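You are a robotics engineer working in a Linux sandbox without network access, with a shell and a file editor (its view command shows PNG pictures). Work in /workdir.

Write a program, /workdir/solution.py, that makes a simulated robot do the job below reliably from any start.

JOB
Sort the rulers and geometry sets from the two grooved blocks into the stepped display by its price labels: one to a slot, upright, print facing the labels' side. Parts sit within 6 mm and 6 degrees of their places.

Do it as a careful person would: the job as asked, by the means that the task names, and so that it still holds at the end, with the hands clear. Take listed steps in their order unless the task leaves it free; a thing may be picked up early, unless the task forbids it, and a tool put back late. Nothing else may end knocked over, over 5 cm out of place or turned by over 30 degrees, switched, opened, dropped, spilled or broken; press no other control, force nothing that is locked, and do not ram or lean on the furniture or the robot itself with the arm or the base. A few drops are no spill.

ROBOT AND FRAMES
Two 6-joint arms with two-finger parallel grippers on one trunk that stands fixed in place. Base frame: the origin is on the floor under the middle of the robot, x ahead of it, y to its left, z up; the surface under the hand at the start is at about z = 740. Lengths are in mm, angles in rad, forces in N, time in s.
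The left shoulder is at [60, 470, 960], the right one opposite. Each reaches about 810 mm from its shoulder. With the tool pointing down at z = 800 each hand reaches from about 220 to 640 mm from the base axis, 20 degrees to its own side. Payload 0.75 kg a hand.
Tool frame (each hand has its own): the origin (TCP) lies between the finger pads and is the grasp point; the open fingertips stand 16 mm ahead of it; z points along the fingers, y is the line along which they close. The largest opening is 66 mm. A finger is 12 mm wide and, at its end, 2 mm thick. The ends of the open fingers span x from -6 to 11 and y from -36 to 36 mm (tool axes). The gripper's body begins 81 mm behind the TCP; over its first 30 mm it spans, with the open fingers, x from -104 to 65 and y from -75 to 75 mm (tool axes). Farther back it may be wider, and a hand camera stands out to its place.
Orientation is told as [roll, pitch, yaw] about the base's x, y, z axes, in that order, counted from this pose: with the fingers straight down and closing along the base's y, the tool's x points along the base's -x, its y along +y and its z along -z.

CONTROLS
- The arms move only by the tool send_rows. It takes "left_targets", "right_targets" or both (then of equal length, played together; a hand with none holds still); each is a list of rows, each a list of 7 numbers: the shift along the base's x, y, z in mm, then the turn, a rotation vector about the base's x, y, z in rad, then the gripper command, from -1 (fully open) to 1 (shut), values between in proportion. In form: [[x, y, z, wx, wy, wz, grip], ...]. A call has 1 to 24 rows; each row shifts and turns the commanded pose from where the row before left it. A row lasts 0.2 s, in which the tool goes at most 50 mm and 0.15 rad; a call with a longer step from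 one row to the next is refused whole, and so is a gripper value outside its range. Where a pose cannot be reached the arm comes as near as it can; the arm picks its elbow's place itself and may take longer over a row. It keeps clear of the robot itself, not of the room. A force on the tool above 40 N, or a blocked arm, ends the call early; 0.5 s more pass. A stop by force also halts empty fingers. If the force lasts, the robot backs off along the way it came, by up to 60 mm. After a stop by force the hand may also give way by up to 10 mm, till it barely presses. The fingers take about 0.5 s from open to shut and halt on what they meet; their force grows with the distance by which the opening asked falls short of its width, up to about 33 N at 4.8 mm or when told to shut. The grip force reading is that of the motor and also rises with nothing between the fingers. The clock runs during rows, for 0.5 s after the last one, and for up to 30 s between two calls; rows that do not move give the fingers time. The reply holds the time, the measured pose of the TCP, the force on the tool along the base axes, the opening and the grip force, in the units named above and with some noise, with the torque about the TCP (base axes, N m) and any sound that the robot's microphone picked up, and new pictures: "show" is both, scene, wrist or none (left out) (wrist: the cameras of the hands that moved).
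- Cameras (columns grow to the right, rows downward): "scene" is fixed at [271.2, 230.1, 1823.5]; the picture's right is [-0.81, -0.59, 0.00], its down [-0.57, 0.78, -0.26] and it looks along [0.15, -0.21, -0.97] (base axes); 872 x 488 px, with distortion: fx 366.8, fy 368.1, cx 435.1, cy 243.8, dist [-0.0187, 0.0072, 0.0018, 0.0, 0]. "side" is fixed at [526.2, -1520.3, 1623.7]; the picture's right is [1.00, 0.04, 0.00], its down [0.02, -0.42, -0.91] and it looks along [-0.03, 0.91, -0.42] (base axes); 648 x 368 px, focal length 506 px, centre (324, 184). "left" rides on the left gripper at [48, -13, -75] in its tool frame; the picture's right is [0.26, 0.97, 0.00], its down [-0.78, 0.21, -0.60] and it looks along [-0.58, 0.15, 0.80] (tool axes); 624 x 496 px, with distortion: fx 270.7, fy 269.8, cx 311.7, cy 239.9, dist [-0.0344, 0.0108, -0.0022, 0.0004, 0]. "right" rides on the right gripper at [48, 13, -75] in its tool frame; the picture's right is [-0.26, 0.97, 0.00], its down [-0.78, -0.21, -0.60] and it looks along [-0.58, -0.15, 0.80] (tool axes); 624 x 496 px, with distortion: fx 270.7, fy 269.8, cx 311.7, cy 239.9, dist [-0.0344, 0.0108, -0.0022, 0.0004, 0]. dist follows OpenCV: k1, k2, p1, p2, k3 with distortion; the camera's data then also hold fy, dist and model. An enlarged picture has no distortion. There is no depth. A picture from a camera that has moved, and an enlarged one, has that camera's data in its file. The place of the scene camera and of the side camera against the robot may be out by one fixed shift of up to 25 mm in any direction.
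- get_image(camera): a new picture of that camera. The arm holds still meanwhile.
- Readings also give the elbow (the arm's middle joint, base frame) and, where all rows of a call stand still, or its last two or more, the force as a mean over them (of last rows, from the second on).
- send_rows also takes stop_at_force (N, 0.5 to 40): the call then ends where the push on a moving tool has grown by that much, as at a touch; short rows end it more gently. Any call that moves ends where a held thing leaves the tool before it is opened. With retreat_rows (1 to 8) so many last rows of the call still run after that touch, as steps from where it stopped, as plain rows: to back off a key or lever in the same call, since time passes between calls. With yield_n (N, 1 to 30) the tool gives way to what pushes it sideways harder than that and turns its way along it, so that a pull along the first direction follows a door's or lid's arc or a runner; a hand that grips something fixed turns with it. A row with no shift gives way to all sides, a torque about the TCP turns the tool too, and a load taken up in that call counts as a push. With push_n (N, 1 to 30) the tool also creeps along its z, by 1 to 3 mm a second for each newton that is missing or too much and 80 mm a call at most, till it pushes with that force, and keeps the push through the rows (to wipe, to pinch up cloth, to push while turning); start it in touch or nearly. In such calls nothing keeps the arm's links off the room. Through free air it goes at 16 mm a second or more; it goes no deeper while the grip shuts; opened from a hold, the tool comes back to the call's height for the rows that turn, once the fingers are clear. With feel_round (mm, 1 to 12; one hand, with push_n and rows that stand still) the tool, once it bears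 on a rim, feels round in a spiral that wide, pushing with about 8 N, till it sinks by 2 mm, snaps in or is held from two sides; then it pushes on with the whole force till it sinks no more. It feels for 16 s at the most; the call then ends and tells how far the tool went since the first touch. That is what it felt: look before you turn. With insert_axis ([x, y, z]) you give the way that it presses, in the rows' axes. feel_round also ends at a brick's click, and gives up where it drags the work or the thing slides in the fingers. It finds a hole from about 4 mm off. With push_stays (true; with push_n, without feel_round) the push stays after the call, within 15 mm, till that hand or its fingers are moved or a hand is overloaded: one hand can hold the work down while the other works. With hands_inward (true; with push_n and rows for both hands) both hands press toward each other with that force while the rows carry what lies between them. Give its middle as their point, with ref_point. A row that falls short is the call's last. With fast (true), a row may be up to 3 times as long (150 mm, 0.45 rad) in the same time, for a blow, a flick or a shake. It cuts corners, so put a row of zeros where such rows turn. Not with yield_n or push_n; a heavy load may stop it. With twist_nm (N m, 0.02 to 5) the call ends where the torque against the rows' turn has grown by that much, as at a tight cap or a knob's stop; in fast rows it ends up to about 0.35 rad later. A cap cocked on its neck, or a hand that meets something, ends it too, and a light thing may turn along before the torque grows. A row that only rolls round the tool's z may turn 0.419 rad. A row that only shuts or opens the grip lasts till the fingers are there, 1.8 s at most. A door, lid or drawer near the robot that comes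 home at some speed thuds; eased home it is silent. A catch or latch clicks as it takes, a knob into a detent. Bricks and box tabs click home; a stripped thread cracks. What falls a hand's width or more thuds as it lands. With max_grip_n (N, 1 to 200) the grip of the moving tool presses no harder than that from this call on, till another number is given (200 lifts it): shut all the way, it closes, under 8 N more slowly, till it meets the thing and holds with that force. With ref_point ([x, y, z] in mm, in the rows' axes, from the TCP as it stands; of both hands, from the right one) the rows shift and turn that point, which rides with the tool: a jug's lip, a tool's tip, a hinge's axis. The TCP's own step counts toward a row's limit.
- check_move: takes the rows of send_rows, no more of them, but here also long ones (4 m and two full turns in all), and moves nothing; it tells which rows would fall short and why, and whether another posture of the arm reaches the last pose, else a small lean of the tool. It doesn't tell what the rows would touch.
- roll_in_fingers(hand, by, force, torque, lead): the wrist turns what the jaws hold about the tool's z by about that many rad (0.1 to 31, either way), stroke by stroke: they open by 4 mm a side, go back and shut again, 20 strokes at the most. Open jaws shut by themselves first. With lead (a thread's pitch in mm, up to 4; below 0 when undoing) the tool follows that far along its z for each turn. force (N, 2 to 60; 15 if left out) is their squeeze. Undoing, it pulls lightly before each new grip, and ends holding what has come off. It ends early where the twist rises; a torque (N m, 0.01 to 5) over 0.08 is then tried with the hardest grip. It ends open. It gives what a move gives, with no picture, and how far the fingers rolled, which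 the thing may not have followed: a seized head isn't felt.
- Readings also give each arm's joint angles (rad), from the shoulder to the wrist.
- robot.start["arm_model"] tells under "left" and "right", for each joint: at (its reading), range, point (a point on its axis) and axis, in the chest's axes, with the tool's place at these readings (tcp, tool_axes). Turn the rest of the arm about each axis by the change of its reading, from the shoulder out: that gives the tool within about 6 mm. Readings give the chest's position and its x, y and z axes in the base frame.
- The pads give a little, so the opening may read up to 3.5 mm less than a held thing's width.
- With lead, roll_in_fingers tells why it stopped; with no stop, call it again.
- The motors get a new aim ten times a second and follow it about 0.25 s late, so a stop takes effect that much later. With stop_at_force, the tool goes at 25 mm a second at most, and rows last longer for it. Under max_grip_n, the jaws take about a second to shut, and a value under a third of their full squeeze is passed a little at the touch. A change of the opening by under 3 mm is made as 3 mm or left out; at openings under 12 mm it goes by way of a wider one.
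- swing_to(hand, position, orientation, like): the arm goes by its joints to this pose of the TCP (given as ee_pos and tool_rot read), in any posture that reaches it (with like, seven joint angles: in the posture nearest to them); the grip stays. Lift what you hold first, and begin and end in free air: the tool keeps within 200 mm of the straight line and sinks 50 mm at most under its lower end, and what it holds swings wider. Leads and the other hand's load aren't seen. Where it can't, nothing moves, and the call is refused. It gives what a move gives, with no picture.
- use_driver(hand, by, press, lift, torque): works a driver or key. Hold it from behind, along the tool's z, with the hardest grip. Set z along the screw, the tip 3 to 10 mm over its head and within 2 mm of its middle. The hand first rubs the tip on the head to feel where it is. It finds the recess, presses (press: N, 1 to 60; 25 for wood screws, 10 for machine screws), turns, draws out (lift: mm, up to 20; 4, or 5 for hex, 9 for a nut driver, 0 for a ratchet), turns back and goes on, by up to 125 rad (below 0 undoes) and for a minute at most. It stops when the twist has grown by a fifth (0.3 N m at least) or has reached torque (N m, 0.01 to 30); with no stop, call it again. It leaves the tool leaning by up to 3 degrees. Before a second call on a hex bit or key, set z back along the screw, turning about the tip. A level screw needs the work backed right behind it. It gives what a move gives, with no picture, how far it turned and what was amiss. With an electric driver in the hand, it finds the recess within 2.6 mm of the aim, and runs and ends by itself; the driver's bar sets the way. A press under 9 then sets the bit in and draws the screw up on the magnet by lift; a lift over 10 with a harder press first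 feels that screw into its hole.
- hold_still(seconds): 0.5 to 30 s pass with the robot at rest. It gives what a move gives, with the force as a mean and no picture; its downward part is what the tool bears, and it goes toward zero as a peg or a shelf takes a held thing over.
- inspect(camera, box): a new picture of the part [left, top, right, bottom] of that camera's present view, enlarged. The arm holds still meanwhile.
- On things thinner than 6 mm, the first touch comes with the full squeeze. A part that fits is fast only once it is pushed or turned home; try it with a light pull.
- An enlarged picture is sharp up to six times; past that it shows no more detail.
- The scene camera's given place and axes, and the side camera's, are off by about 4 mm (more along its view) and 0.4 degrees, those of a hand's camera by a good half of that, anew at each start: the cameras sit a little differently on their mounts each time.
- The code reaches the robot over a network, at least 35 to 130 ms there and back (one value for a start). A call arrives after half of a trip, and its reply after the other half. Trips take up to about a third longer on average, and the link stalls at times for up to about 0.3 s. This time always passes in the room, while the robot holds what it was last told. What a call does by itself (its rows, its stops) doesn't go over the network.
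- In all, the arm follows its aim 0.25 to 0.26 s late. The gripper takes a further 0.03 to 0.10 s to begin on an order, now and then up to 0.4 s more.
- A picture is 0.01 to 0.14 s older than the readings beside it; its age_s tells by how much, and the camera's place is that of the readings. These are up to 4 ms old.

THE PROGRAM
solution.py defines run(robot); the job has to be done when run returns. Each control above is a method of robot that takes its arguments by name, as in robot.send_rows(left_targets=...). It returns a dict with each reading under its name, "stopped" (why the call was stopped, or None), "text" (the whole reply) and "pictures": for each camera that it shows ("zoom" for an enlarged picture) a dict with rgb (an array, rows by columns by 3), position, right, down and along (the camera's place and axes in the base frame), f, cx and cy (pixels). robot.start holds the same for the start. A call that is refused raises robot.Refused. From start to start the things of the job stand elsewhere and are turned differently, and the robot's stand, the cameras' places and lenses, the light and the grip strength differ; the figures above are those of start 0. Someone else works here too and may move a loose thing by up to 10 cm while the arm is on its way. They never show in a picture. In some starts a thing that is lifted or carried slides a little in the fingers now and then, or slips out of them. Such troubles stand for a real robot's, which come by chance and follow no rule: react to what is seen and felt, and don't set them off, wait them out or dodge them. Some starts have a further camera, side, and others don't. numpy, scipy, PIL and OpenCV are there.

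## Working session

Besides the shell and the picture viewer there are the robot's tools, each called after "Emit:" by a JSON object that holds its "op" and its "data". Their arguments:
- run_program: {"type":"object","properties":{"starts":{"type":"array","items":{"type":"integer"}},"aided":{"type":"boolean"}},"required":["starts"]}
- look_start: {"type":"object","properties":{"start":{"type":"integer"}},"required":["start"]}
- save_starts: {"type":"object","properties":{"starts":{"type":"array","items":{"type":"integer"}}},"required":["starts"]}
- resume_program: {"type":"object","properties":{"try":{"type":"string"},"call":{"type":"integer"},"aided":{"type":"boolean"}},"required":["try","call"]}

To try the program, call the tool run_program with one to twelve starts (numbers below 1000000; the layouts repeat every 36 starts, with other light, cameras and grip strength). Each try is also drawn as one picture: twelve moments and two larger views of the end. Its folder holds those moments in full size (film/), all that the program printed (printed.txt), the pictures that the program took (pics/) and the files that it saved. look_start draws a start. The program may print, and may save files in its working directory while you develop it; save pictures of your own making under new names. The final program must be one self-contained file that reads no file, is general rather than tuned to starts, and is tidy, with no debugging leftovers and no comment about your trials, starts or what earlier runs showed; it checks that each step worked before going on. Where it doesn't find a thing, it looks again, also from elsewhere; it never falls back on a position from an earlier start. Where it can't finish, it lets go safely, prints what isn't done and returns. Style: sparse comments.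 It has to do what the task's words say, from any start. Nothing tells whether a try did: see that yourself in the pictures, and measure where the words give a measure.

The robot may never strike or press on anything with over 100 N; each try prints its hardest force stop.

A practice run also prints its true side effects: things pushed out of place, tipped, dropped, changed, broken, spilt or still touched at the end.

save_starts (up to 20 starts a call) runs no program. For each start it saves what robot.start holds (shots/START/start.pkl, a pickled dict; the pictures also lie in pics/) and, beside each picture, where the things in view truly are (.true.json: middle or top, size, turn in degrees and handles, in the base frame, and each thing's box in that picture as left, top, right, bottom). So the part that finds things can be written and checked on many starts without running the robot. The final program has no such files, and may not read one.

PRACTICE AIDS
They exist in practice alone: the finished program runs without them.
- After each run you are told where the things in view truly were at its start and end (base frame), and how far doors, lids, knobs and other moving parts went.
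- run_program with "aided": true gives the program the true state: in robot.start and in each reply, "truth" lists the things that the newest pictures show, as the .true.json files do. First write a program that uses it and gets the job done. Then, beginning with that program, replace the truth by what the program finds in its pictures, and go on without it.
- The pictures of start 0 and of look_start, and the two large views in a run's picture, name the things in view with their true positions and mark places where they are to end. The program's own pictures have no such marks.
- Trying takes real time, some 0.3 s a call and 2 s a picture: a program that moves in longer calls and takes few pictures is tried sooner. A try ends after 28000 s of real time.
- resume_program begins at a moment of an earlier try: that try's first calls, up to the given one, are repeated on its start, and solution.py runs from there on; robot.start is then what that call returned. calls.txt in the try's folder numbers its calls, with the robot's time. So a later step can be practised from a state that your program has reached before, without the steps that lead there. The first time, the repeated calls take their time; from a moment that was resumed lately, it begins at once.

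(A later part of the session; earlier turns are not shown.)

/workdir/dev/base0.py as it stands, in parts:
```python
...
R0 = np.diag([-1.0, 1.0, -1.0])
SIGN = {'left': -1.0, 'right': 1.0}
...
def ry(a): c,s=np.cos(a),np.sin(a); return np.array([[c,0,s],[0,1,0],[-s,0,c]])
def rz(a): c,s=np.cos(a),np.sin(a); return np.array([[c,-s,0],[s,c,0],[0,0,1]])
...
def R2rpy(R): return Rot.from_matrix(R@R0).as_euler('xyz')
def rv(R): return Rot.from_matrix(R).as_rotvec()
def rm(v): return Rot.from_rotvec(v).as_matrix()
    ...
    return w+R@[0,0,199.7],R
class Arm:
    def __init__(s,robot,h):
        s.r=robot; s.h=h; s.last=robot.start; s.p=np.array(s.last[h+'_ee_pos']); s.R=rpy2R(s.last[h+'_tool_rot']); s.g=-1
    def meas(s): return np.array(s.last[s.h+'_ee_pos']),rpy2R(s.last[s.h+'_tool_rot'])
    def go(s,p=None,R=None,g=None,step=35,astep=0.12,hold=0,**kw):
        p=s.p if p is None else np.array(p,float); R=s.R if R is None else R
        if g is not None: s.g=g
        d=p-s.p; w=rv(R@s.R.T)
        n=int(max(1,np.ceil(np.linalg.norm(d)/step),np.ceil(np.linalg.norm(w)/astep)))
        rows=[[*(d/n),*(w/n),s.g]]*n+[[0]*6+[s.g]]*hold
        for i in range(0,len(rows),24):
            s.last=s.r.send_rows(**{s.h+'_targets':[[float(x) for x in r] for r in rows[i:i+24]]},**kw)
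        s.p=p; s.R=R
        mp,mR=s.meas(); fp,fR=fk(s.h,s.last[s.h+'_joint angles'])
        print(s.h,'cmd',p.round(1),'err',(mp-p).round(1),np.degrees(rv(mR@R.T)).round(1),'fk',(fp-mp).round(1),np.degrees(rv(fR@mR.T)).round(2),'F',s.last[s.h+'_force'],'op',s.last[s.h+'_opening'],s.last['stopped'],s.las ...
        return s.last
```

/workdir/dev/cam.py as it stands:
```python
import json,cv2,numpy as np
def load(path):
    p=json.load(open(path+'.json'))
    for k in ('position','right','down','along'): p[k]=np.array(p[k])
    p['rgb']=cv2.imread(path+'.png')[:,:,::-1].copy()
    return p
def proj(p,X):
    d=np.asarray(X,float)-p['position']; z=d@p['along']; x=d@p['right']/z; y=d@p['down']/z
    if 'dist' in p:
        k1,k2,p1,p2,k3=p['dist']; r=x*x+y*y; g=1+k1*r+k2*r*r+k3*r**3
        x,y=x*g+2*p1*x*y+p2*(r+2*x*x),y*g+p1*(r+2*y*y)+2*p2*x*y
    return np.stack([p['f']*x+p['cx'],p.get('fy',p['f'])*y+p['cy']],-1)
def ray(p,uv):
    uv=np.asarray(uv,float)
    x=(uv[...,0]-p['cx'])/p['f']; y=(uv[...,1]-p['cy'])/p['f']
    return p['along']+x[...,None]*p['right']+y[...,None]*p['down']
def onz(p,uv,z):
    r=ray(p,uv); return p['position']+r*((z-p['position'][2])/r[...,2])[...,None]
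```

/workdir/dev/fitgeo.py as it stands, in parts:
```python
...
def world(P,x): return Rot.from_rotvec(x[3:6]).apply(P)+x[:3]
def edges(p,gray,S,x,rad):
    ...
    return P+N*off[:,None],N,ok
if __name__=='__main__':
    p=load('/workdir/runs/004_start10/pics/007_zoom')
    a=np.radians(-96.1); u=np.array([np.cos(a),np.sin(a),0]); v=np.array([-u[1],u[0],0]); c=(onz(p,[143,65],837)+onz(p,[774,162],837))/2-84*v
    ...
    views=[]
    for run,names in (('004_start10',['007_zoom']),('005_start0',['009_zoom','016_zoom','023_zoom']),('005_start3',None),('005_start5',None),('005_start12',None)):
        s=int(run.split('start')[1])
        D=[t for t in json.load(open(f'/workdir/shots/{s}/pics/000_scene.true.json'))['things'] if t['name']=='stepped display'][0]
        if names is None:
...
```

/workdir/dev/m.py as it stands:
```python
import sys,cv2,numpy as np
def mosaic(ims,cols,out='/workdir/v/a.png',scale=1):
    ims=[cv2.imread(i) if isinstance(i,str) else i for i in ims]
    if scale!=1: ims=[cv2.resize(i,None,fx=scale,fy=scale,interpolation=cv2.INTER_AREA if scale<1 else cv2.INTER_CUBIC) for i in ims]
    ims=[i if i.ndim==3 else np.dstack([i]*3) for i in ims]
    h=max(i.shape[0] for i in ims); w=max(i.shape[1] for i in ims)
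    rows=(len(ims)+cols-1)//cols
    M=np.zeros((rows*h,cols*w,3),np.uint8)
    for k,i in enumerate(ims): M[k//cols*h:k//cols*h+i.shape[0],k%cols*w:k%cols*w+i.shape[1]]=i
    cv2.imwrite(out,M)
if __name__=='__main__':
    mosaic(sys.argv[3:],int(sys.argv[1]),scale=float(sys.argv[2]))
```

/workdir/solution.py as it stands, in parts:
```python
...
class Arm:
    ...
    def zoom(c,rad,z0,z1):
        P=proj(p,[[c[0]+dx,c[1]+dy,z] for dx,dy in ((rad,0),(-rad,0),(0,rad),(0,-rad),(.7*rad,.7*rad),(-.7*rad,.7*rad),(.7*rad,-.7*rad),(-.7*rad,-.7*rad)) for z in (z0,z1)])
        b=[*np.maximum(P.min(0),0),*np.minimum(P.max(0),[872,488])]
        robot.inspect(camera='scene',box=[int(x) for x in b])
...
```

```bash
cd /workdir; python3 - <<'E'
s=open('dev/base0.py').read()
s=s.replace("        print(s.h,","        log(s.h,").replace("class Arm:","LOG=open('log.txt','w')\ndef log(*a): print(*a,file=LOG,flush=True)\nclass Arm:")
open('dev/base0.py','w').write(s)
E
cat dev/base0.py > solution.py; sed -n '7,12p' dev/cam.py >> solution.py; cat >> solution.py <<'E'
def run(robot):
    L=Arm(robot,'left'); Rr=Arm(robot,'right')
    for a in (L,Rr):
        a.go([a.p[0],a.p[1],1100])
        s=-SIGN[a.h]
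        a.go([300,a.p[1]*0.5+s*150,1100])
        a.go([120,s*200,1080],R=rz(-s*0.9)@R0)
    p=robot.start['pictures']['side']
    c=np.array([330,-250,1090.]); d=c-p['position']; d/=np.linalg.norm(d)
    z=np.array([0,0,-1.]); z-=d*(z@d); z/=np.linalg.norm(z)
    def shot(cam='side'):
        p=robot.start['pictures'][cam]
        mp,mR=Rr.meas(); u=proj(p,mp-mR[:,2]*90); k=p['f']/np.linalg.norm(mp-p['position'])*150
        robot.inspect(camera=cam,box=[int(u[0]-k*1.2),int(u[1]-k),int(u[0]+k*1.2),int(u[1]+k)])
        print(mp.tolist(),mR.round(4).tolist())
    Ra=np.c_[np.cross(d,z),d,z]
    Rr.go(c,R=Ra,g=-1); shot()
    Rr.go(R=Ra@rz(-np.pi/2)); shot()
    robot.get_image(camera='right')
    Rr.go(g=1,hold=4); shot()
    robot.get_image(camera='right')
    Rr.go([300,-100,1080],R=R0)
    Rr.go([350,40,900],R=rz(0.5)@ry(-0.5)@R0)
    Rr.go([385,60,775])
    for i in range(6):
        r=Rr.go(Rr.p+[10,0,0],step=3,stop_at_force=25,show='scene')
        print(r['stopped'],r['right_ee_pos'],r['right_force'],[(t['centre'],t['yaw']) for t in r['truth'] if 'disp' in t['name']])
        if r['stopped']: break
    Rr.p,Rr.R=Rr.meas()
    Rr.go([360,0,800])
    Rr.go([380,-130,800],R=rz(0.0)@R0)
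    Rr.go([380,-150,770])
    for i in range(7):
        r=Rr.go(Rr.p+[0,-10,0],step=3,stop_at_force=25,show='scene')
        print(r['stopped'],r['right_ee_pos'],r['right_force'],[(t['centre'],t['yaw']) for t in r['truth'] if 'block' in t['name']])
        if r['stopped']: break
E
python3 - <<'E'
s=open('/workdir/solution.py').read()
s=s.replace("""    Rr.go([380,-130,800],R=rz(0.0)@R0)
    Rr.go([380,-150,770])
    for i in range(7):
        r=Rr.go(Rr.p+[0,-10,0]""","""    Rr.go([300,-60,1080],R=R0)
    Rr.go([260,-280,1050],R=ry(-0.9)@R0)
    Rr.go([270,-260,860])
    Rr.go([295,-255,785])
    for i in range(0):
        r=Rr.go(Rr.p+[0,-10,0]""")
i=s.index("    Rr.go([260,-280,1050]")
open('/workdir/solution.py','w').write(s[:i])
E
```

```text
(no output)
```

Emit:
{"op": "run_program", "data": {"starts": [10], "aided": true}}

```text
start 10: the program ran to its end; ended at 35 s after 25 calls; force stops 0; side effects: none; picture: runs/006_start10/film.png
truly, at the start (base frame, mm): stepped display middle [493.0, 64.0, 788.0], turned -97.0 degrees; long ruler middle [515.0, -265.0, 867.0], turned -111.0 degrees; short ruler middle [462.0, -252.0, 842.0], turned -111.0 degrees; long ruler middle [424.0, -355.0, 867.0], turned -111.0 degrees; short ruler middle [327.0, -312.0, 842.0], turned 69.0 degrees; violet ruler middle [360.0, -228.0, 848.0], turned -111.0 degrees; geometry set middle [476.0, -353.0, 855.0], turned -111.0 degrees; long ruler middle [462.0, 369.0, 867.0], turned -88.0 degrees; short ruler middle [409.0, 337.0, 842.0], turned -88.0 degrees; violet ruler middle [458.0, 449.0, 848.0], turned -88.0 degrees; geometry set middle [400.0, -260.0, 855.0], turned 69.0 degrees; long ruler middle [408.0, 442.0, 867.0], turned 92.0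 degrees; short ruler middle [302.0, 433.0, 842.0], turned -88.0 degrees; violet ruler middle [306.0, 338.0, 848.0], turned 92.0 degrees; geometry set middle [354.0, 355.0, 855.0], turned -88.0 degrees; grooved block middle [375.0, 386.0, 762.0], turned -88.0 degrees
truly, at the end (base frame, mm): stepped display middle [524.0, 67.0, 788.0], turned -97.0 degrees; long ruler middle [515.0, -265.0, 867.0], turned -111.0 degrees; short ruler middle [462.0, -252.0, 842.0], turned -111.0 degrees; long ruler middle [424.0, -355.0, 867.0], turned -111.0 degrees; short ruler middle [327.0, -312.0, 842.0], turned 69.0 degrees; violet ruler middle [360.0, -228.0, 848.0], turned -111.0 degrees; geometry set middle [476.0, -353.0, 855.0], turned -111.0 degrees; long ruler middle [462.0, 369.0, 867.0], turned -88.0 degrees; short ruler middle [409.0, 337.0, 842.0], turned -88.0 degrees; violet ruler middle [458.0, 449.0, 848.0], turned -88.0 degrees; geometry set middle [400.0, -260.0, 855.0], turned 69.0 degrees; long ruler middle [408.0, 442.0, 867.0], turned 92.0 degrees; short ruler middle [302.0, 433.0, 842.0], turned -88.0 degrees; violet ruler middle [306.0, 338.0, 848.0], turned 92.0 degrees; geometry set middle [354.0, 355.0, 855.0], turned -88.0 degrees; grooved block middle [412.0, -291.0, 762.0], turned -111.0 degrees
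[324.1, -250.3, 1093.7] [[-0.9987, -0.0507, 0.0058], [-0.051, 0.9959, -0.0747], [-0.002, -0.0749, -0.9972]]
[327.3, -251.8, 1094.7] [[0.0361, -0.999, -0.0249], [-0.9958, -0.0338, -0.0848], [0.0839, 0.0279, -0.9961]]
[327.4, -252.1, 1094.8] [[0.038, -0.999, -0.0246], [-0.9953, -0.0357, -0.0899], [0.0889, 0.0279, -0.9957]]
None [390.5, 55.8, 776.2] [-11.0, -19.2, 4.5] [([493.0, 64.0, 788.0], -97.0)]
None [397.7, 56.5, 775.4] [-15.0, -22.0, 5.6] [([493.0, 64.0, 788.0], -97.0)]
None [401.1, 60.6, 775.4] [-18.0, -22.4, 7.6] [([496.0, 65.0, 788.0], -97.0)]
None [408.6, 61.6, 776.2] [-18.7, -19.8, 5.2] [([504.0, 65.0, 788.0], -97.0)]
None [417.9, 62.9, 776.6] [-18.7, -20.5, 6.0] [([513.0, 66.0, 788.0], -97.0)]
None [428.5, 64.3, 777.1] [-21.1, -22.6, 6.1] [([524.0, 67.0, 788.0], -97.0)]
```

```bash
cd /workdir/runs/006_start10/pics; ls | grep png | tr '\n' ' '; python3 - <<'E'
import sys,glob; sys.path.insert(0,'/workdir/dev')
from cam import *; from m import mosaic
P=[([324.1,-250.3,1093.7],[[-0.9987,-0.0507,0.0058],[-0.051,0.9959,-0.0747],[-0.002,-0.0749,-0.9972]],0),([327.3,-251.8,1094.7],[[0.0361,-0.999,-0.0249],[-0.9958,-0.0338,-0.0848],[0.0839,0.0279,-0.9961]],1),([327.4,-252.1,1094.8],[[0.038,-0.999,-0.0246],[-0.9953,-0.0357,-0.0899],[0.0889,0.0279,-0.9957]],1)]
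ims=[]
for f,(c,R,ax) in zip(sorted(glob.glob('*zoom.png')),P):
    p=load(f[:-4]); R=np.array(R)
    a,z=np.meshgrid(np.arange(-130,130,.5),np.arange(-240,50,.5))
    U=proj(p,np.array(c)+a[...,None]*R[:,ax]+z[...,None]*R[:,2]).astype(np.float32)
    im=cv2.remap(p['rgb'][:,:,::-1],U[...,0],U[...,1],cv2.INTER_LINEAR)
    im=(255*(im/255.)**.55).astype(np.uint8)
    for k in range(-120,121,20):
        for j in range(-240,41,20): cv2.circle(im,((k+130)*2,(j+240)*2),3 if k==0 or j==0 else 1,(0,0,255) if k%100==0 or j%100==0 else (0,255,255),-1)
    ims.append(im)
mosaic(ims,3)
E
```

```text
000_left.png 000_right.png 000_scene.png 000_side.png 010_zoom.png 012_zoom.png 013_right.png 016_zoom.png 017_right.png 022_scene.png 023_scene.png 024_scene.png 025_scene.png 026_scene.png 027_scene.png 
```

View /workdir/v/a.png

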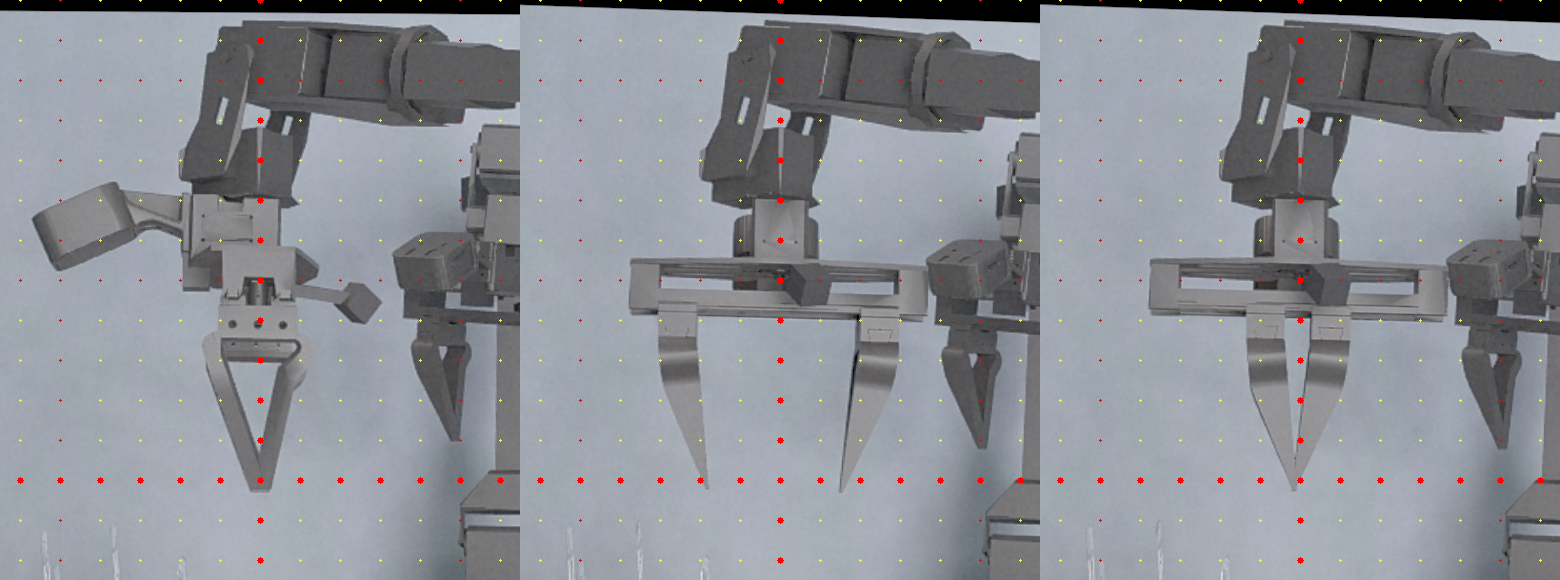

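```bash
cd /workdir
cat >> dev/base0.py <<'E'
LIM=np.array([[-3.05,3.05],[-1.81,1.22],[0,0],[0.035,3.10],[-3.05,3.05],[-1.83,2.19],[-3.05,3.05]])
def ik(h,p,R):
    s=SIGN[h]; w=p-199.7*R[:,2]-np.array([60,-470*s,960.]); az=np.arctan2(w[1],w[0]); r=np.hypot(w[0],w[1]); d=np.hypot(r,w[2]); L1=np.hypot(60,300)
    if d>604: return []
    el=np.pi-np.arccos((L1**2+300**2-d*d)/(2*L1*300)); off=np.arctan2(60,300)
    q2=np.arctan2(r,w[2])-np.arccos((L1**2+d*d-300**2)/(2*L1*d))-off; q4=el+off
    M=(rz(az)@ry(q2+q4)).T@R; out=[]
    for k in (1,-1):
        q=np.array([s*az,q2,0,q4,s*np.arctan2(k*M[1,2],k*M[0,2]),k*np.arccos(np.clip(M[2,2],-1,1)),s*np.arctan2(k*M[2,1],-k*M[2,0])])
        if (q>=LIM[:,0]).all() and (q<=LIM[:,1]).all(): out.append(q)
    return out
def joints(a): return np.array(a.last[a.h+'_joint angles'])
def settle(a,p,R,n=3,tol=1.0):
    a.go(p,R)
    for i in range(n):
        mp,mR=a.meas()
        if np.linalg.norm(mp-p)<tol: break
        a.go(a.p+0.8*(p-mp),rm(0.8*rv(R@mR.T))@a.R)
def swing(a,p,R):
    q0=joints(a); q=min(ik(a.h,np.array(p,float),R),key=lambda q:abs(q-q0).sum())
    t=time.time(); t0=a.last['time_s']
    a.last=a.r.swing_to(hand=a.h,position=[float(x) for x in p],orientation=[float(x) for x in R2rpy(R)],like=[float(x) for x in q]); a.p=np.array(p,float); a.R=R
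    log('swing',a.h,round(time.time()-t,2),round(a.last['time_s']-t0,1),(a.meas()[0]-p).round(1),(joints(a)-q).round(2),a.last['text'][:150].replace('\n','|'))
def mount(h):
    s=SIGN[h]; C=np.array([[-.26*s,.97,0],[-.78,-.21*s,-.6],[-.58,-.15*s,.8]]).T; u,_,v=np.linalg.svd(C)
    return np.array([48,13*s,-75.]),u@v
def look(a,cam,target,aim=(0,-.42,1)):
    cam=np.array(cam,float); d=np.array(target)-cam; d/=np.linalg.norm(d); t,C=mount(a.h); e=C@aim; e/=np.linalg.norm(e)
    A=Rot.align_vectors([d],[e])[0].as_matrix(); best=None
    for roll in np.arange(0,6.28,.2):
        R=rm(d*roll)@A; p=cam-R@t
        for q in ik(a.h,p,R):
            c=abs(q[4])+abs(q[6])+3*max(0,.4-q[5])-0.0
            if best is None or c<best[0]: best=(c,p,R)
    swing(a,best[1],best[2])
def zoom(robot,cam,pic,X,pad=8):
    U=proj(pic,X); H,W=pic['rgb'].shape[:2]
    b=[*np.maximum(U.min(0)-pad,0),*np.minimum(U.max(0)+pad,[W,H])]
    return robot.inspect(camera=cam,box=[int(x) for x in b])
E
cat dev/base0.py > solution.py; sed -n '7,12p' dev/cam.py >> solution.py; cat >> solution.py <<'E'
def run(robot):
    L=Arm(robot,'left'); Rr=Arm(robot,'right')
    T=robot.start['truth']
    for a in (L,Rr):
        a.go([a.p[0],a.p[1],1100])
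        s=-SIGN[a.h]
        a.go([300,a.p[1]*0.5+s*150,1100])
        a.go([120,s*200,1080],R=rz(-s*0.9)@R0)
    D=T[0]; ya=np.radians(D['yaw']); du=np.array([np.cos(ya),np.sin(ya),0]); dv=np.array([-du[1],du[0],0]); dc=np.array([*D['centre'][:2],740])
    def near(c): return min((t for t in T),key=lambda t:np.linalg.norm(np.array(t['centre'])-c))
    for c,cu,row in (([515,-265,867],None,0),):
        t=near(c); y=np.radians(t['yaw']); u=np.array([np.cos(y),np.sin(y),0]); v=np.array([-u[1],u[0],0]); tl=np.radians(t['tilt'])
        up=v*np.cos(tl)+np.array([0,0,np.sin(tl)]); H=t['size'][1]
        top=np.array(t['centre'])+up*H/2
        R=np.c_[u,np.cross(-up,u),-up]
        R=min((R,R@rz(np.pi)),key=lambda R:min([abs(q[6]) for q in ik('right',top,R)]+[9]))
        Rr.go([300,-250,1100],R=R0)
        Rr.go(top+up*60,R,g=-0.3); settle(Rr,top+up*35,R); robot.get_image(camera='right')
        settle(Rr,top-up*12,R); robot.get_image(camera='right')
        Rr.go(g=1,hold=4); robot.get_image(camera='right')
        Rr.go(Rr.p+up*60,step=10); r=robot.get_image(camera='right')
        def rep(tag):
            r=robot.get_image(camera='scene'); mp,mR=Rr.meas()
            k=min((k for k in r['truth'] if k['name']==t['name']),key=lambda k:np.linalg.norm(np.array(k['centre'])-mp-mR[:,2]*100))
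            print(tag,k['centre'],k['yaw'],k['tilt'],'in tool',(mR.T@(k['centre']-mp)).round(1),Rr.last['right_opening'],Rr.last['right_gripper_force'])
        rep('lift')
        Rr.go(Rr.p+[-40,0,50],step=15)
        Rv=rz(np.pi/2)@R0 if R[1,0]<0 else rz(-np.pi/2)@R0
        swing(Rr,[330,-150,1100],Rv); rep('mid')
        r=robot.get_image(camera='right'); mp,mR=Rr.meas()
        robot.inspect(camera='right',box=[250,70,374,200])
        slot=dc+du*12+dv*-21+[0,0,67]
        Rs=np.c_[du,np.cross([0,0,-1],du),[0,0,-1]]
        if Rs[:,0]@Rv[:,0]<0: Rs=Rs@rz(np.pi)
        tilt=rm(dv*0.33)
        if (tilt@Rs)[1,2]<0: tilt=rm(-dv*0.33)
        print(len(ik('right',slot+[0,0,245],Rs)))
        pp=np.array([400,-110,1060.]); swing(Rr,pp,Rs); rep('near')
        r=robot.get_image(camera='right'); robot.inspect(camera='right',box=[250,70,374,200])
        look(L,[200,60,1030],pp-[0,0,130]); r=robot.get_image(camera='left')
        zoom(robot,'left',r['pictures']['left'],[pp+[0,0,20],pp-[0,0,250]],20)
        swing(Rr,pp,Rs@rz(np.pi*0.97*(1 if joints(Rr)[6]<0 else -1))); rep('turned')
        zoom(robot,'left',r['pictures']['left'],[pp+[0,0,20],pp-[0,0,250]],20)
        p2=slot+du*104+[0,0,245]
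        settle(Rr,p2,Rs@rz(np.pi)); rep('slot')
        r=robot.get_image(camera='right'); robot.inspect(camera='right',box=[250,70,374,200])
        look(L,[250,150,1000],p2-[0,0,160]); r=robot.get_image(camera='left')
        zoom(robot,'left',r['pictures']['left'],[p2+[0,0,20],p2-[0,0,270]],20)
        zoom(robot,'scene',robot.start['pictures']['scene'],[p2+[0,0,20],p2-[0,0,270]],25)
        Rr.go([400,-110,1090])
        for ax,an in (([0,1,0],-1.2),([1,0,0],1.2)):
            swing(Rr,[400,-120,1080],rm(np.array(ax)*an)@Rs); rep('tilted')
            robot.inspect(camera='right',box=[250,70,374,200])
E
```

```text
(no output)
```

Emit:
{"op": "run_program", "data": {"starts": [10], "aided": true}}

```text
start 10: the program crashed; ended at 44 s after 54 calls; force stops 0; side effects: sort long is still touched; picture: runs/007_start10/film.png
truly, at the start (base frame, mm): stepped display middle [493.0, 64.0, 788.0], turned -97.0 degrees; long ruler middle [515.0, -265.0, 867.0], turned -111.0 degrees; short ruler middle [462.0, -252.0, 842.0], turned -111.0 degrees; long ruler middle [424.0, -355.0, 867.0], turned -111.0 degrees; short ruler middle [327.0, -312.0, 842.0], turned 69.0 degrees; violet ruler middle [360.0, -228.0, 848.0], turned -111.0 degrees; geometry set middle [476.0, -353.0, 855.0], turned -111.0 degrees; long ruler middle [462.0, 369.0, 867.0], turned -88.0 degrees; short ruler middle [409.0, 337.0, 842.0], turned -88.0 degrees; violet ruler middle [458.0, 449.0, 848.0], turned -88.0 degrees; geometry set middle [400.0, -260.0, 855.0], turned 69.0 degrees; long ruler middle [408.0, 442.0, 867.0], turned 92.0 degrees; short ruler middle [302.0, 433.0, 842.0], turned -88.0 degrees; violet ruler middle [306.0, 338.0, 848.0],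 turned 92.0 degrees; geometry set middle [354.0, 355.0, 855.0], turned -88.0 degrees; grooved block middle [375.0, 386.0, 762.0], turned -88.0 degrees
truly, at the end (base frame, mm): stepped display middle [493.0, 64.0, 788.0], turned -97.0 degrees; long ruler middle [464.0, -193.0, 1034.0], turned -145.0 degrees; short ruler middle [384.0, -260.0, 786.0], turned -7.0 degrees; long ruler middle [410.0, -420.0, 771.0], turned -178.0 degrees; short ruler middle [288.0, -309.0, 842.0], turned 86.0 degrees; violet ruler middle [295.0, -218.0, 848.0], turned -94.0 degrees; geometry set middle [450.0, -305.0, 855.0], turned -94.0 degrees; long ruler middle [462.0, 369.0, 867.0], turned -88.0 degrees; short ruler middle [409.0, 337.0, 842.0], turned -88.0 degrees; violet ruler middle [458.0, 449.0, 848.0], turned -88.0 degrees; geometry set middle [350.0, -254.0, 855.0], turned 86.0 degrees; long ruler middle [408.0, 442.0, 867.0], turned 92.0 degrees; short ruler middle [302.0, 433.0, 842.0], turned -88.0 degrees; violet ruler middle [306.0, 338.0, 848.0], turned 92.0 degrees; geometry set middle [354.0, 355.0, 855.0], turned -88.0 degrees; grooved block middle [376.0, -267.0, 762.0], turned -94.0 degrees
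lift [528.0, -263.0, 944.0] -112.0 88 in tool [  1.1  -2.  109.5] 1.7 32.8
mid [339.0, -154.0, 973.0] -91.0 91 in tool [  3.4  -8.5 110. ] 1.7 33.0
0
near [403.0, -114.0, 944.0] -98.0 92 in tool [  2.3  -6.6 109.8] 1.7 32.8
turned [403.0, -116.0, 944.0] 88.0 89 in tool [ -5.    4.5 109. ] 1.7 32.8
slot [425.0, -90.0, 934.0] 84.0 89 in tool [ -4.8   2.4 111. ] 1.7 33.3
tilted [464.0, -193.0, 1034.0] -145.0 158 in tool [72.9 -6.6 69.3] 1.7 32.9
Traceback (most recent call last):
  File "solution.py", line 132, in run
    swing(Rr,[400,-120,1080],rm(np.array(ax)*an)@Rs); rep('tilted')
    ~~~~~^^^^^^^^^^^^^^^^^^^^^^^^^^^^^^^^^^^^^^^^^^^
  File "solution.py", line 57, in swing
    a.last=a.r.swing_to(hand=a.h,position=[float(x) for x in p],orientation=[float(x) for x in R2rpy(R)],like=[float(x) for x in q]); a.p=np.array(p,float); a.R=R
           ~~~~~~~~~~~~^^^^^^^^^^^^^^^^^^^^^^^^^^^^^^^^^^^^^^^^^^^^^^^^^^^^^^^^^^^^^^^^^^^^^^^^^^^^^^^^^^^^^^^^^^^^^^^^^^^^^^^^^^^^^
Refused: it found no way there; nothing moved
```

```bash
cd /workdir/runs/007_start10; grep -a swing log.txt | cut -c1-120; ls pics | grep png | tr '\n' ' '; python3 - <<'E'
import sys,glob; sys.path.insert(0,'/workdir/dev')
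from m import mosaic
f=sorted(glob.glob('pics/*_right.png'))[1:]+sorted(glob.glob('pics/*zoom.png'))
print(f)
z=sorted(glob.glob('pics/*zoom.png'))
mosaic([f[0],f[1],f[2],z[0],f[6],z[4],z[2],z[3],z[5]],3,scale=.9)
E
```

```text
swing right 2.77 1.3 [  4.4   3.3 -17. ] [-0.01  0.05  0.   -0.01  0.    0.01 -0.  ] time_s: 26.7|left_ee_pos: [122.1, 1
swing right 2.61 1.2 [-1.9  0.  -6.2] [ 0.    0.    0.    0.01  0.   -0.   -0.01] time_s: 27.9|left_ee_pos: [122.1, 197.
swing left 3.21 26.0 [ 1.9  2.7 -2.8] [-0.    0.01  0.   -0.    0.01  0.01 -0.  ] time_s: 30.5|left_ee_pos: [242.3, -11.
swing right 3.4 5.7 [-0.2  0.4 -7. ] [ 0.    0.01  0.    0.    0.    0.   -0.01] time_s: 33.6|left_ee_pos: [241.9, -12.2
swing left 1.57 8.0 [ -0.9  -1.2 -15.5] [ 0.01  0.04  0.   -0.01  0.01  0.01 -0.01] time_s: 38.5|left_ee_pos: [288.6, 71
swing right 6.43 3.1 [  1.8   1.9 -19.7] [-0.    0.04  0.   -0.    0.02  0.01 -0.  ] time_s: 43.7|left_ee_pos: [288.7, 7
000_left.png 000_right.png 000_scene.png 000_side.png 016_right.png 021_right.png 024_right.png 026_right.png 027_scene.png 030_scene.png 031_right.png 032_zoom.png 034_scene.png 035_right.png 036_zoom.png 038_left.png 039_zoom.png 042_scene.png 043_zoom.png 048_scene.png 049_right.png 050_zoom.png 052_left.png 053_zoom.png 054_zoom.png 058_scene.png 059_zoom.png ['pics/016_right.png', 'pics/021_right.png', 'pics/024_right.png', 'pics/026_right.png', 'pics/031_right.png', 'pics/035_right.png', 'pics/049_right.png', 'pics/032_zoom.png', 'pics/036_zoom.png', 'pics/039_zoom.png', 'pics/043_zoom.png', 'pics/050_zoom.png', 'pics/053_zoom.png', 'pics/054_zoom.png', 'pics/059_zoom.png']
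```

View /workdir/v/a.png

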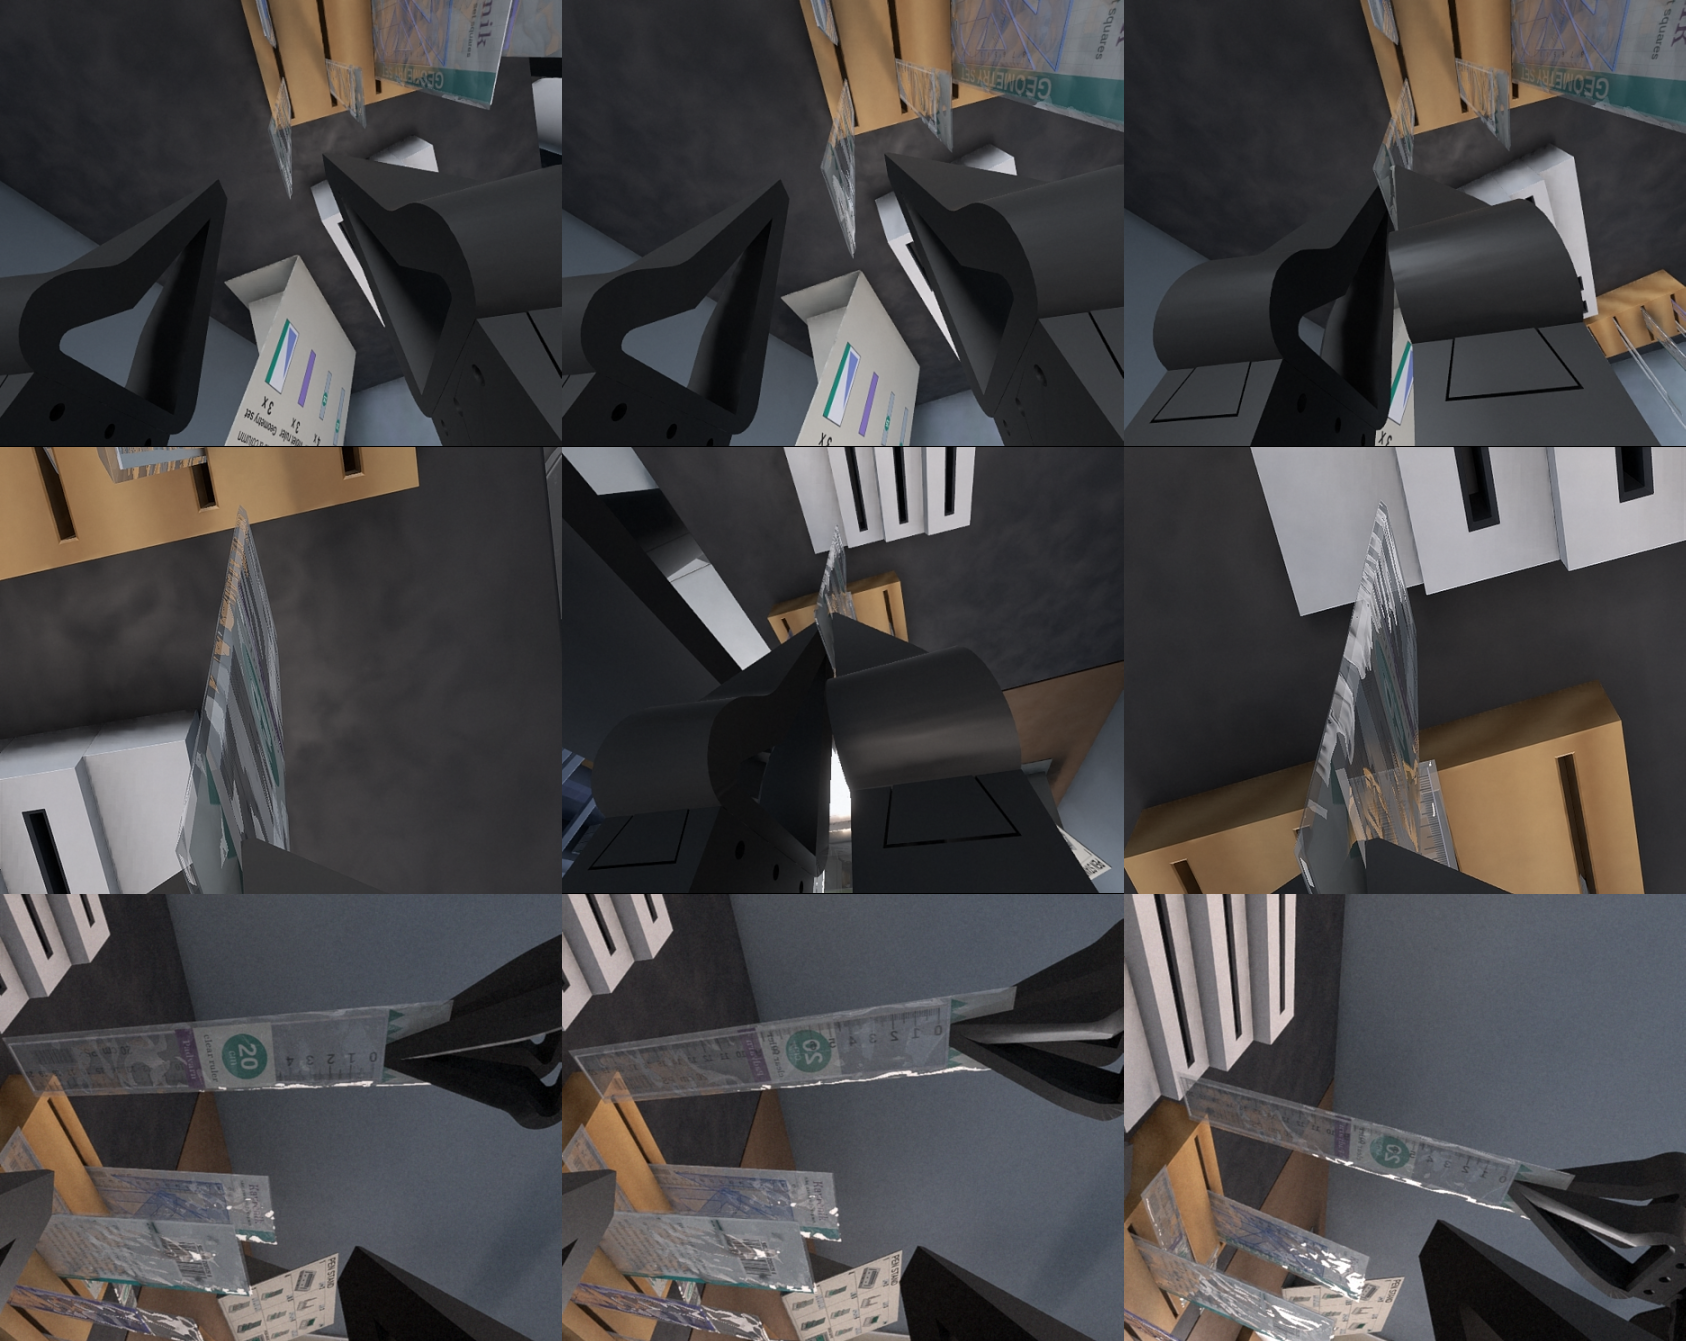

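```bash
cd /workdir
cd dev; cat > t2.py <<'E'
from cam import *; from m import mosaic
import pickle
ims=[]
for s in (0,1,3,6,8,9,14,16,19,20,22,24):
    p=pickle.load(open(f'/workdir/shots/{s}/start.pkl','rb'))['pictures']['scene']
    y,x=np.meshgrid(np.arange(900,-700,-3.),np.arange(1050,100,-3.))
    U=proj(p,np.dstack([x,y,x*0+740])).astype(np.float32)
    im=cv2.remap(p['rgb'][:,:,::-1],U[...,0],U[...,1],cv2.INTER_LINEAR); im=(255*(im/255.)**.7).astype(np.uint8)
    for a in range(200,1001,100):
        for b in range(-600,801,100): cv2.circle(im,(int((900-b)/3),int((1050-a)/3)),2 if a%500==0 or b%500==0 else 1,(0,0,255) if a%500==0 or b%500==0 else (0,255,255),-1)
    cv2.putText(im,str(s),(5,20),0,.7,(0,255,0),2); ims.append(im)
mosaic(ims,3)
E
python3 t2.py
```

```text
(no output)
```

View /workdir/v/a.png

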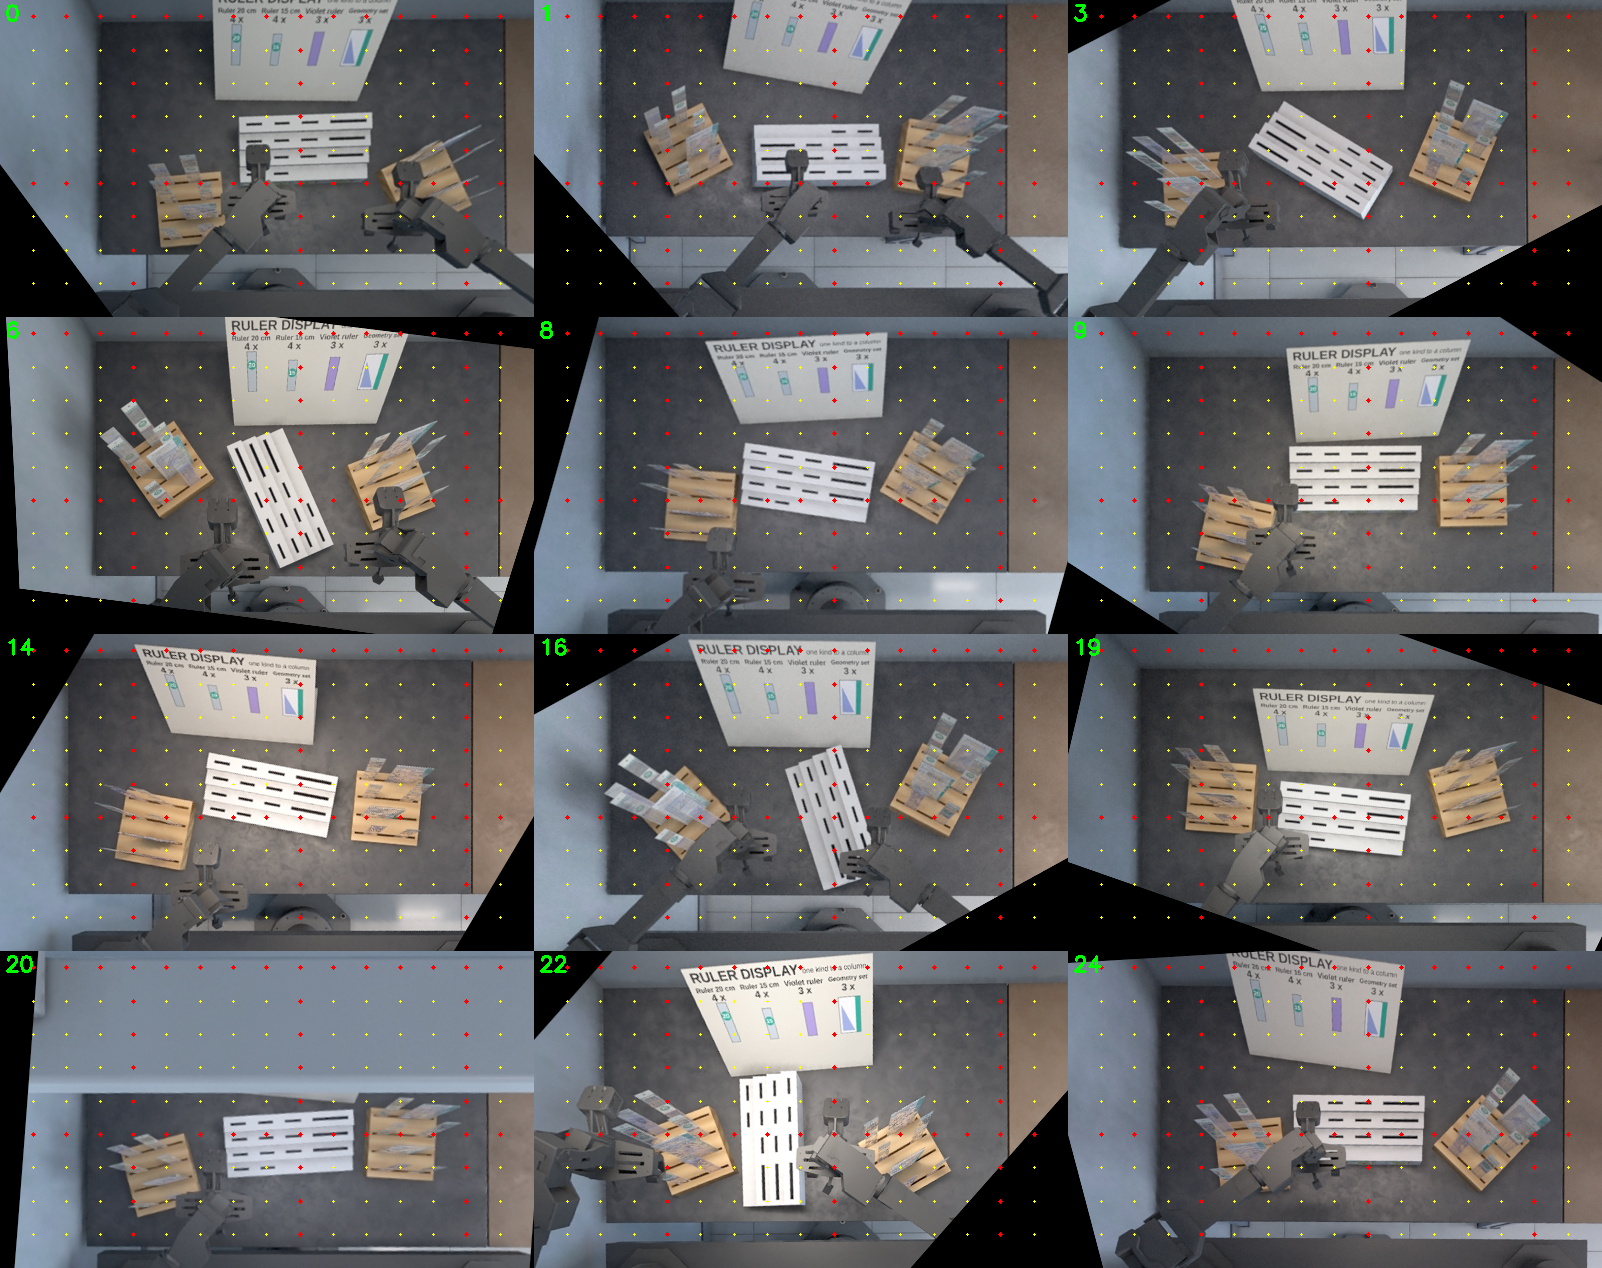

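```bash
cd /workdir/dev
cat > fitblock.py <<'E'
from fitgeo import *
def bsegs(g):
    S=[]; z=45
    for v in g[:4]:
        for t in np.linspace(-78,78,14):
            S.append([t,v-g[4],z,0,-1,0,1,0,0]); S.append([t,v+g[4],z,0,1,0,1,0,0])
        for t in (-1.5,0,1.5):
            for s in (1,-1): S.append([s*g[5],v+t,z,s,0,0,0,1,0])
    for t in np.linspace(-85,85,14):
        for s in (1,-1): S.append([t,s*100,z,0,-s,0,1,0,0]); S.append([s*95,t,z,-s,0,0,0,1,0])
    return np.array(S)
def blockpose(s,side):
    t=json.load(open(f'/workdir/shots/{s}/pics/000_scene.true.json'))['things']
    g=[x for x in t if x['name'] in ('long ruler','short ruler','violet ruler','geometry set') and (x['centre'][1]-20)*side>0]
    yaw=np.radians(np.median([x['yaw'] if x['yaw']<0 else x['yaw']-180 for x in g])); c=np.mean([x['centre'][:2] for x in g],0)
    u=np.array([np.cos(yaw),np.sin(yaw)]); v=np.array([-u[1],u[0]])
    return c-(u*-2.5+v*10.3 if side>0 else u*-5.7+v*9.9),yaw
if __name__=='__main__':
  g=np.array([-78,-26,26,78,4,83.]); ims=[]
  for run,n,side in (('004_start10','008',-1),('004_start10','009',1),('005_start0','010',1),('005_start0','011',-1),('005_start3','010',1),('005_start5','010',1),('005_start5','011',-1),('005_start12','011',-1)):
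    p=load(f'/workdir/runs/{run}/pics/{n}_zoom'); c,yaw=blockpose(int(run.split('start')[1]),side)
    gray=p['rgb'][...,0].astype(np.float32); S=bsegs(g); x0=np.array([*c,740,0,0,yaw]); lg=cv2.GaussianBlur(np.log(gray+10),(0,0),1.5)
    sh=np.stack(np.meshgrid(np.arange(-30,31,1.5),np.arange(-30,31,1.5)),-1).reshape(-1,2); sh=np.c_[sh,0*sh[:,0]][:,None]
    f=lambda P:cv2.remap(lg,*np.moveaxis(proj(p,world(P,x0)+sh).astype(np.float32),-1,0),cv2.INTER_LINEAR)
    k=np.clip(f(S[:,:3]+3*S[:,3:6])-f(S[:,:3]-3*S[:,3:6]),-1,1).mean(1).argmax(); x0[:3]+=sh[k,0]; gg=g.copy()
    for rad in (6,4,3,3):
        Q,N,ok=edges(p,gray,bsegs(gg),x0,rad)
        y=least_squares(lambda y:((proj(p,world(bsegs(y[4:])[:,:3],[*y[:3],0,0,y[3]]))-Q)*N).sum(1)[ok],np.r_[x0[:3],x0[5],gg],loss='cauchy',f_scale=.5).x
        x0=np.array([*y[:3],0,0,y[3]]); gg=y[4:]
    print(run,side,ok.sum(),gg.round(2),x0[2].round(1))
E
python3 fitblock.py; python3 - <<'E'
import sys; sys.path.insert(0,'/workdir/dev')
from cam import *
import pickle
# sign corners: scene and side of start 0
s=pickle.load(open('/workdir/shots/0/start.pkl','rb'))['pictures']
def tri(a,b):
    A=np.zeros((3,3));B=np.zeros(3)
    for p,uv in (a,b):
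        d=ray(p,uv); d/=np.linalg.norm(d); M=np.eye(3)-np.outer(d,d); A+=M;B+=M@p['position']
    return np.linalg.solve(A,B).round()
print(tri((s['scene'],[340,72]),(s['side'],[457,158])), onz(s['scene'],[391,148],740).round(), onz(s['scene'],[304,251],740).round(),onz(s['side'],[401,258],740).round())
for z in (1000,1020,1040,1060): print(z,onz(s['scene'],[340,72],z).round(),onz(s['scene'],[224,192],z).round())
print('stand',[onz(s['scene'],uv,833).round() for uv in ([752,200],[612,147],[560,487])])
E
```

```text
004_start10 -1 129 [-78.3  -26.52  25.29  76.92   3.02  87.01] 749.5
004_start10 1 152 [-78.36 -26.53  25.58  77.65   3.07  87.2 ] 743.8
005_start0 1 178 [-77.99 -26.04  25.73  77.73   2.99  87.02] 743.2
005_start0 -1 172 [-77.86 -26.12  26.01  77.21   3.08  87.24] 750.7
005_start3 1 117 [-78.4  -26.44  25.61  77.51   2.98  83.16] 749.6
005_start5 1 185 [-77.8  -26.03  25.85  77.76   2.96  86.96] 749.9
005_start5 -1 178 [-78.19 -26.22  25.77  77.28   3.04  86.91] 746.3
005_start12 -1 188 [-77.99 -26.27  25.75  77.22   3.11  86.89] 754.3
[ 850. -144. 1070.] [ 751. -177.  740.] [749. 254. 740.] [ 721. -153.  740.]
1000 [ 883. -175. 1000.] [ 887.  253. 1000.]
1020 [ 868. -165. 1020.] [ 872.  252. 1020.]
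1040 [ 853. -156. 1040.] [ 857.  251. 1040.]
1060 [ 839. -146. 1060.] [ 842.  251. 1060.]
stand [array([-231., -629.,  833.]), array([ 178., -538.,  833.]), array([-167.,  324.,  833.])]
```

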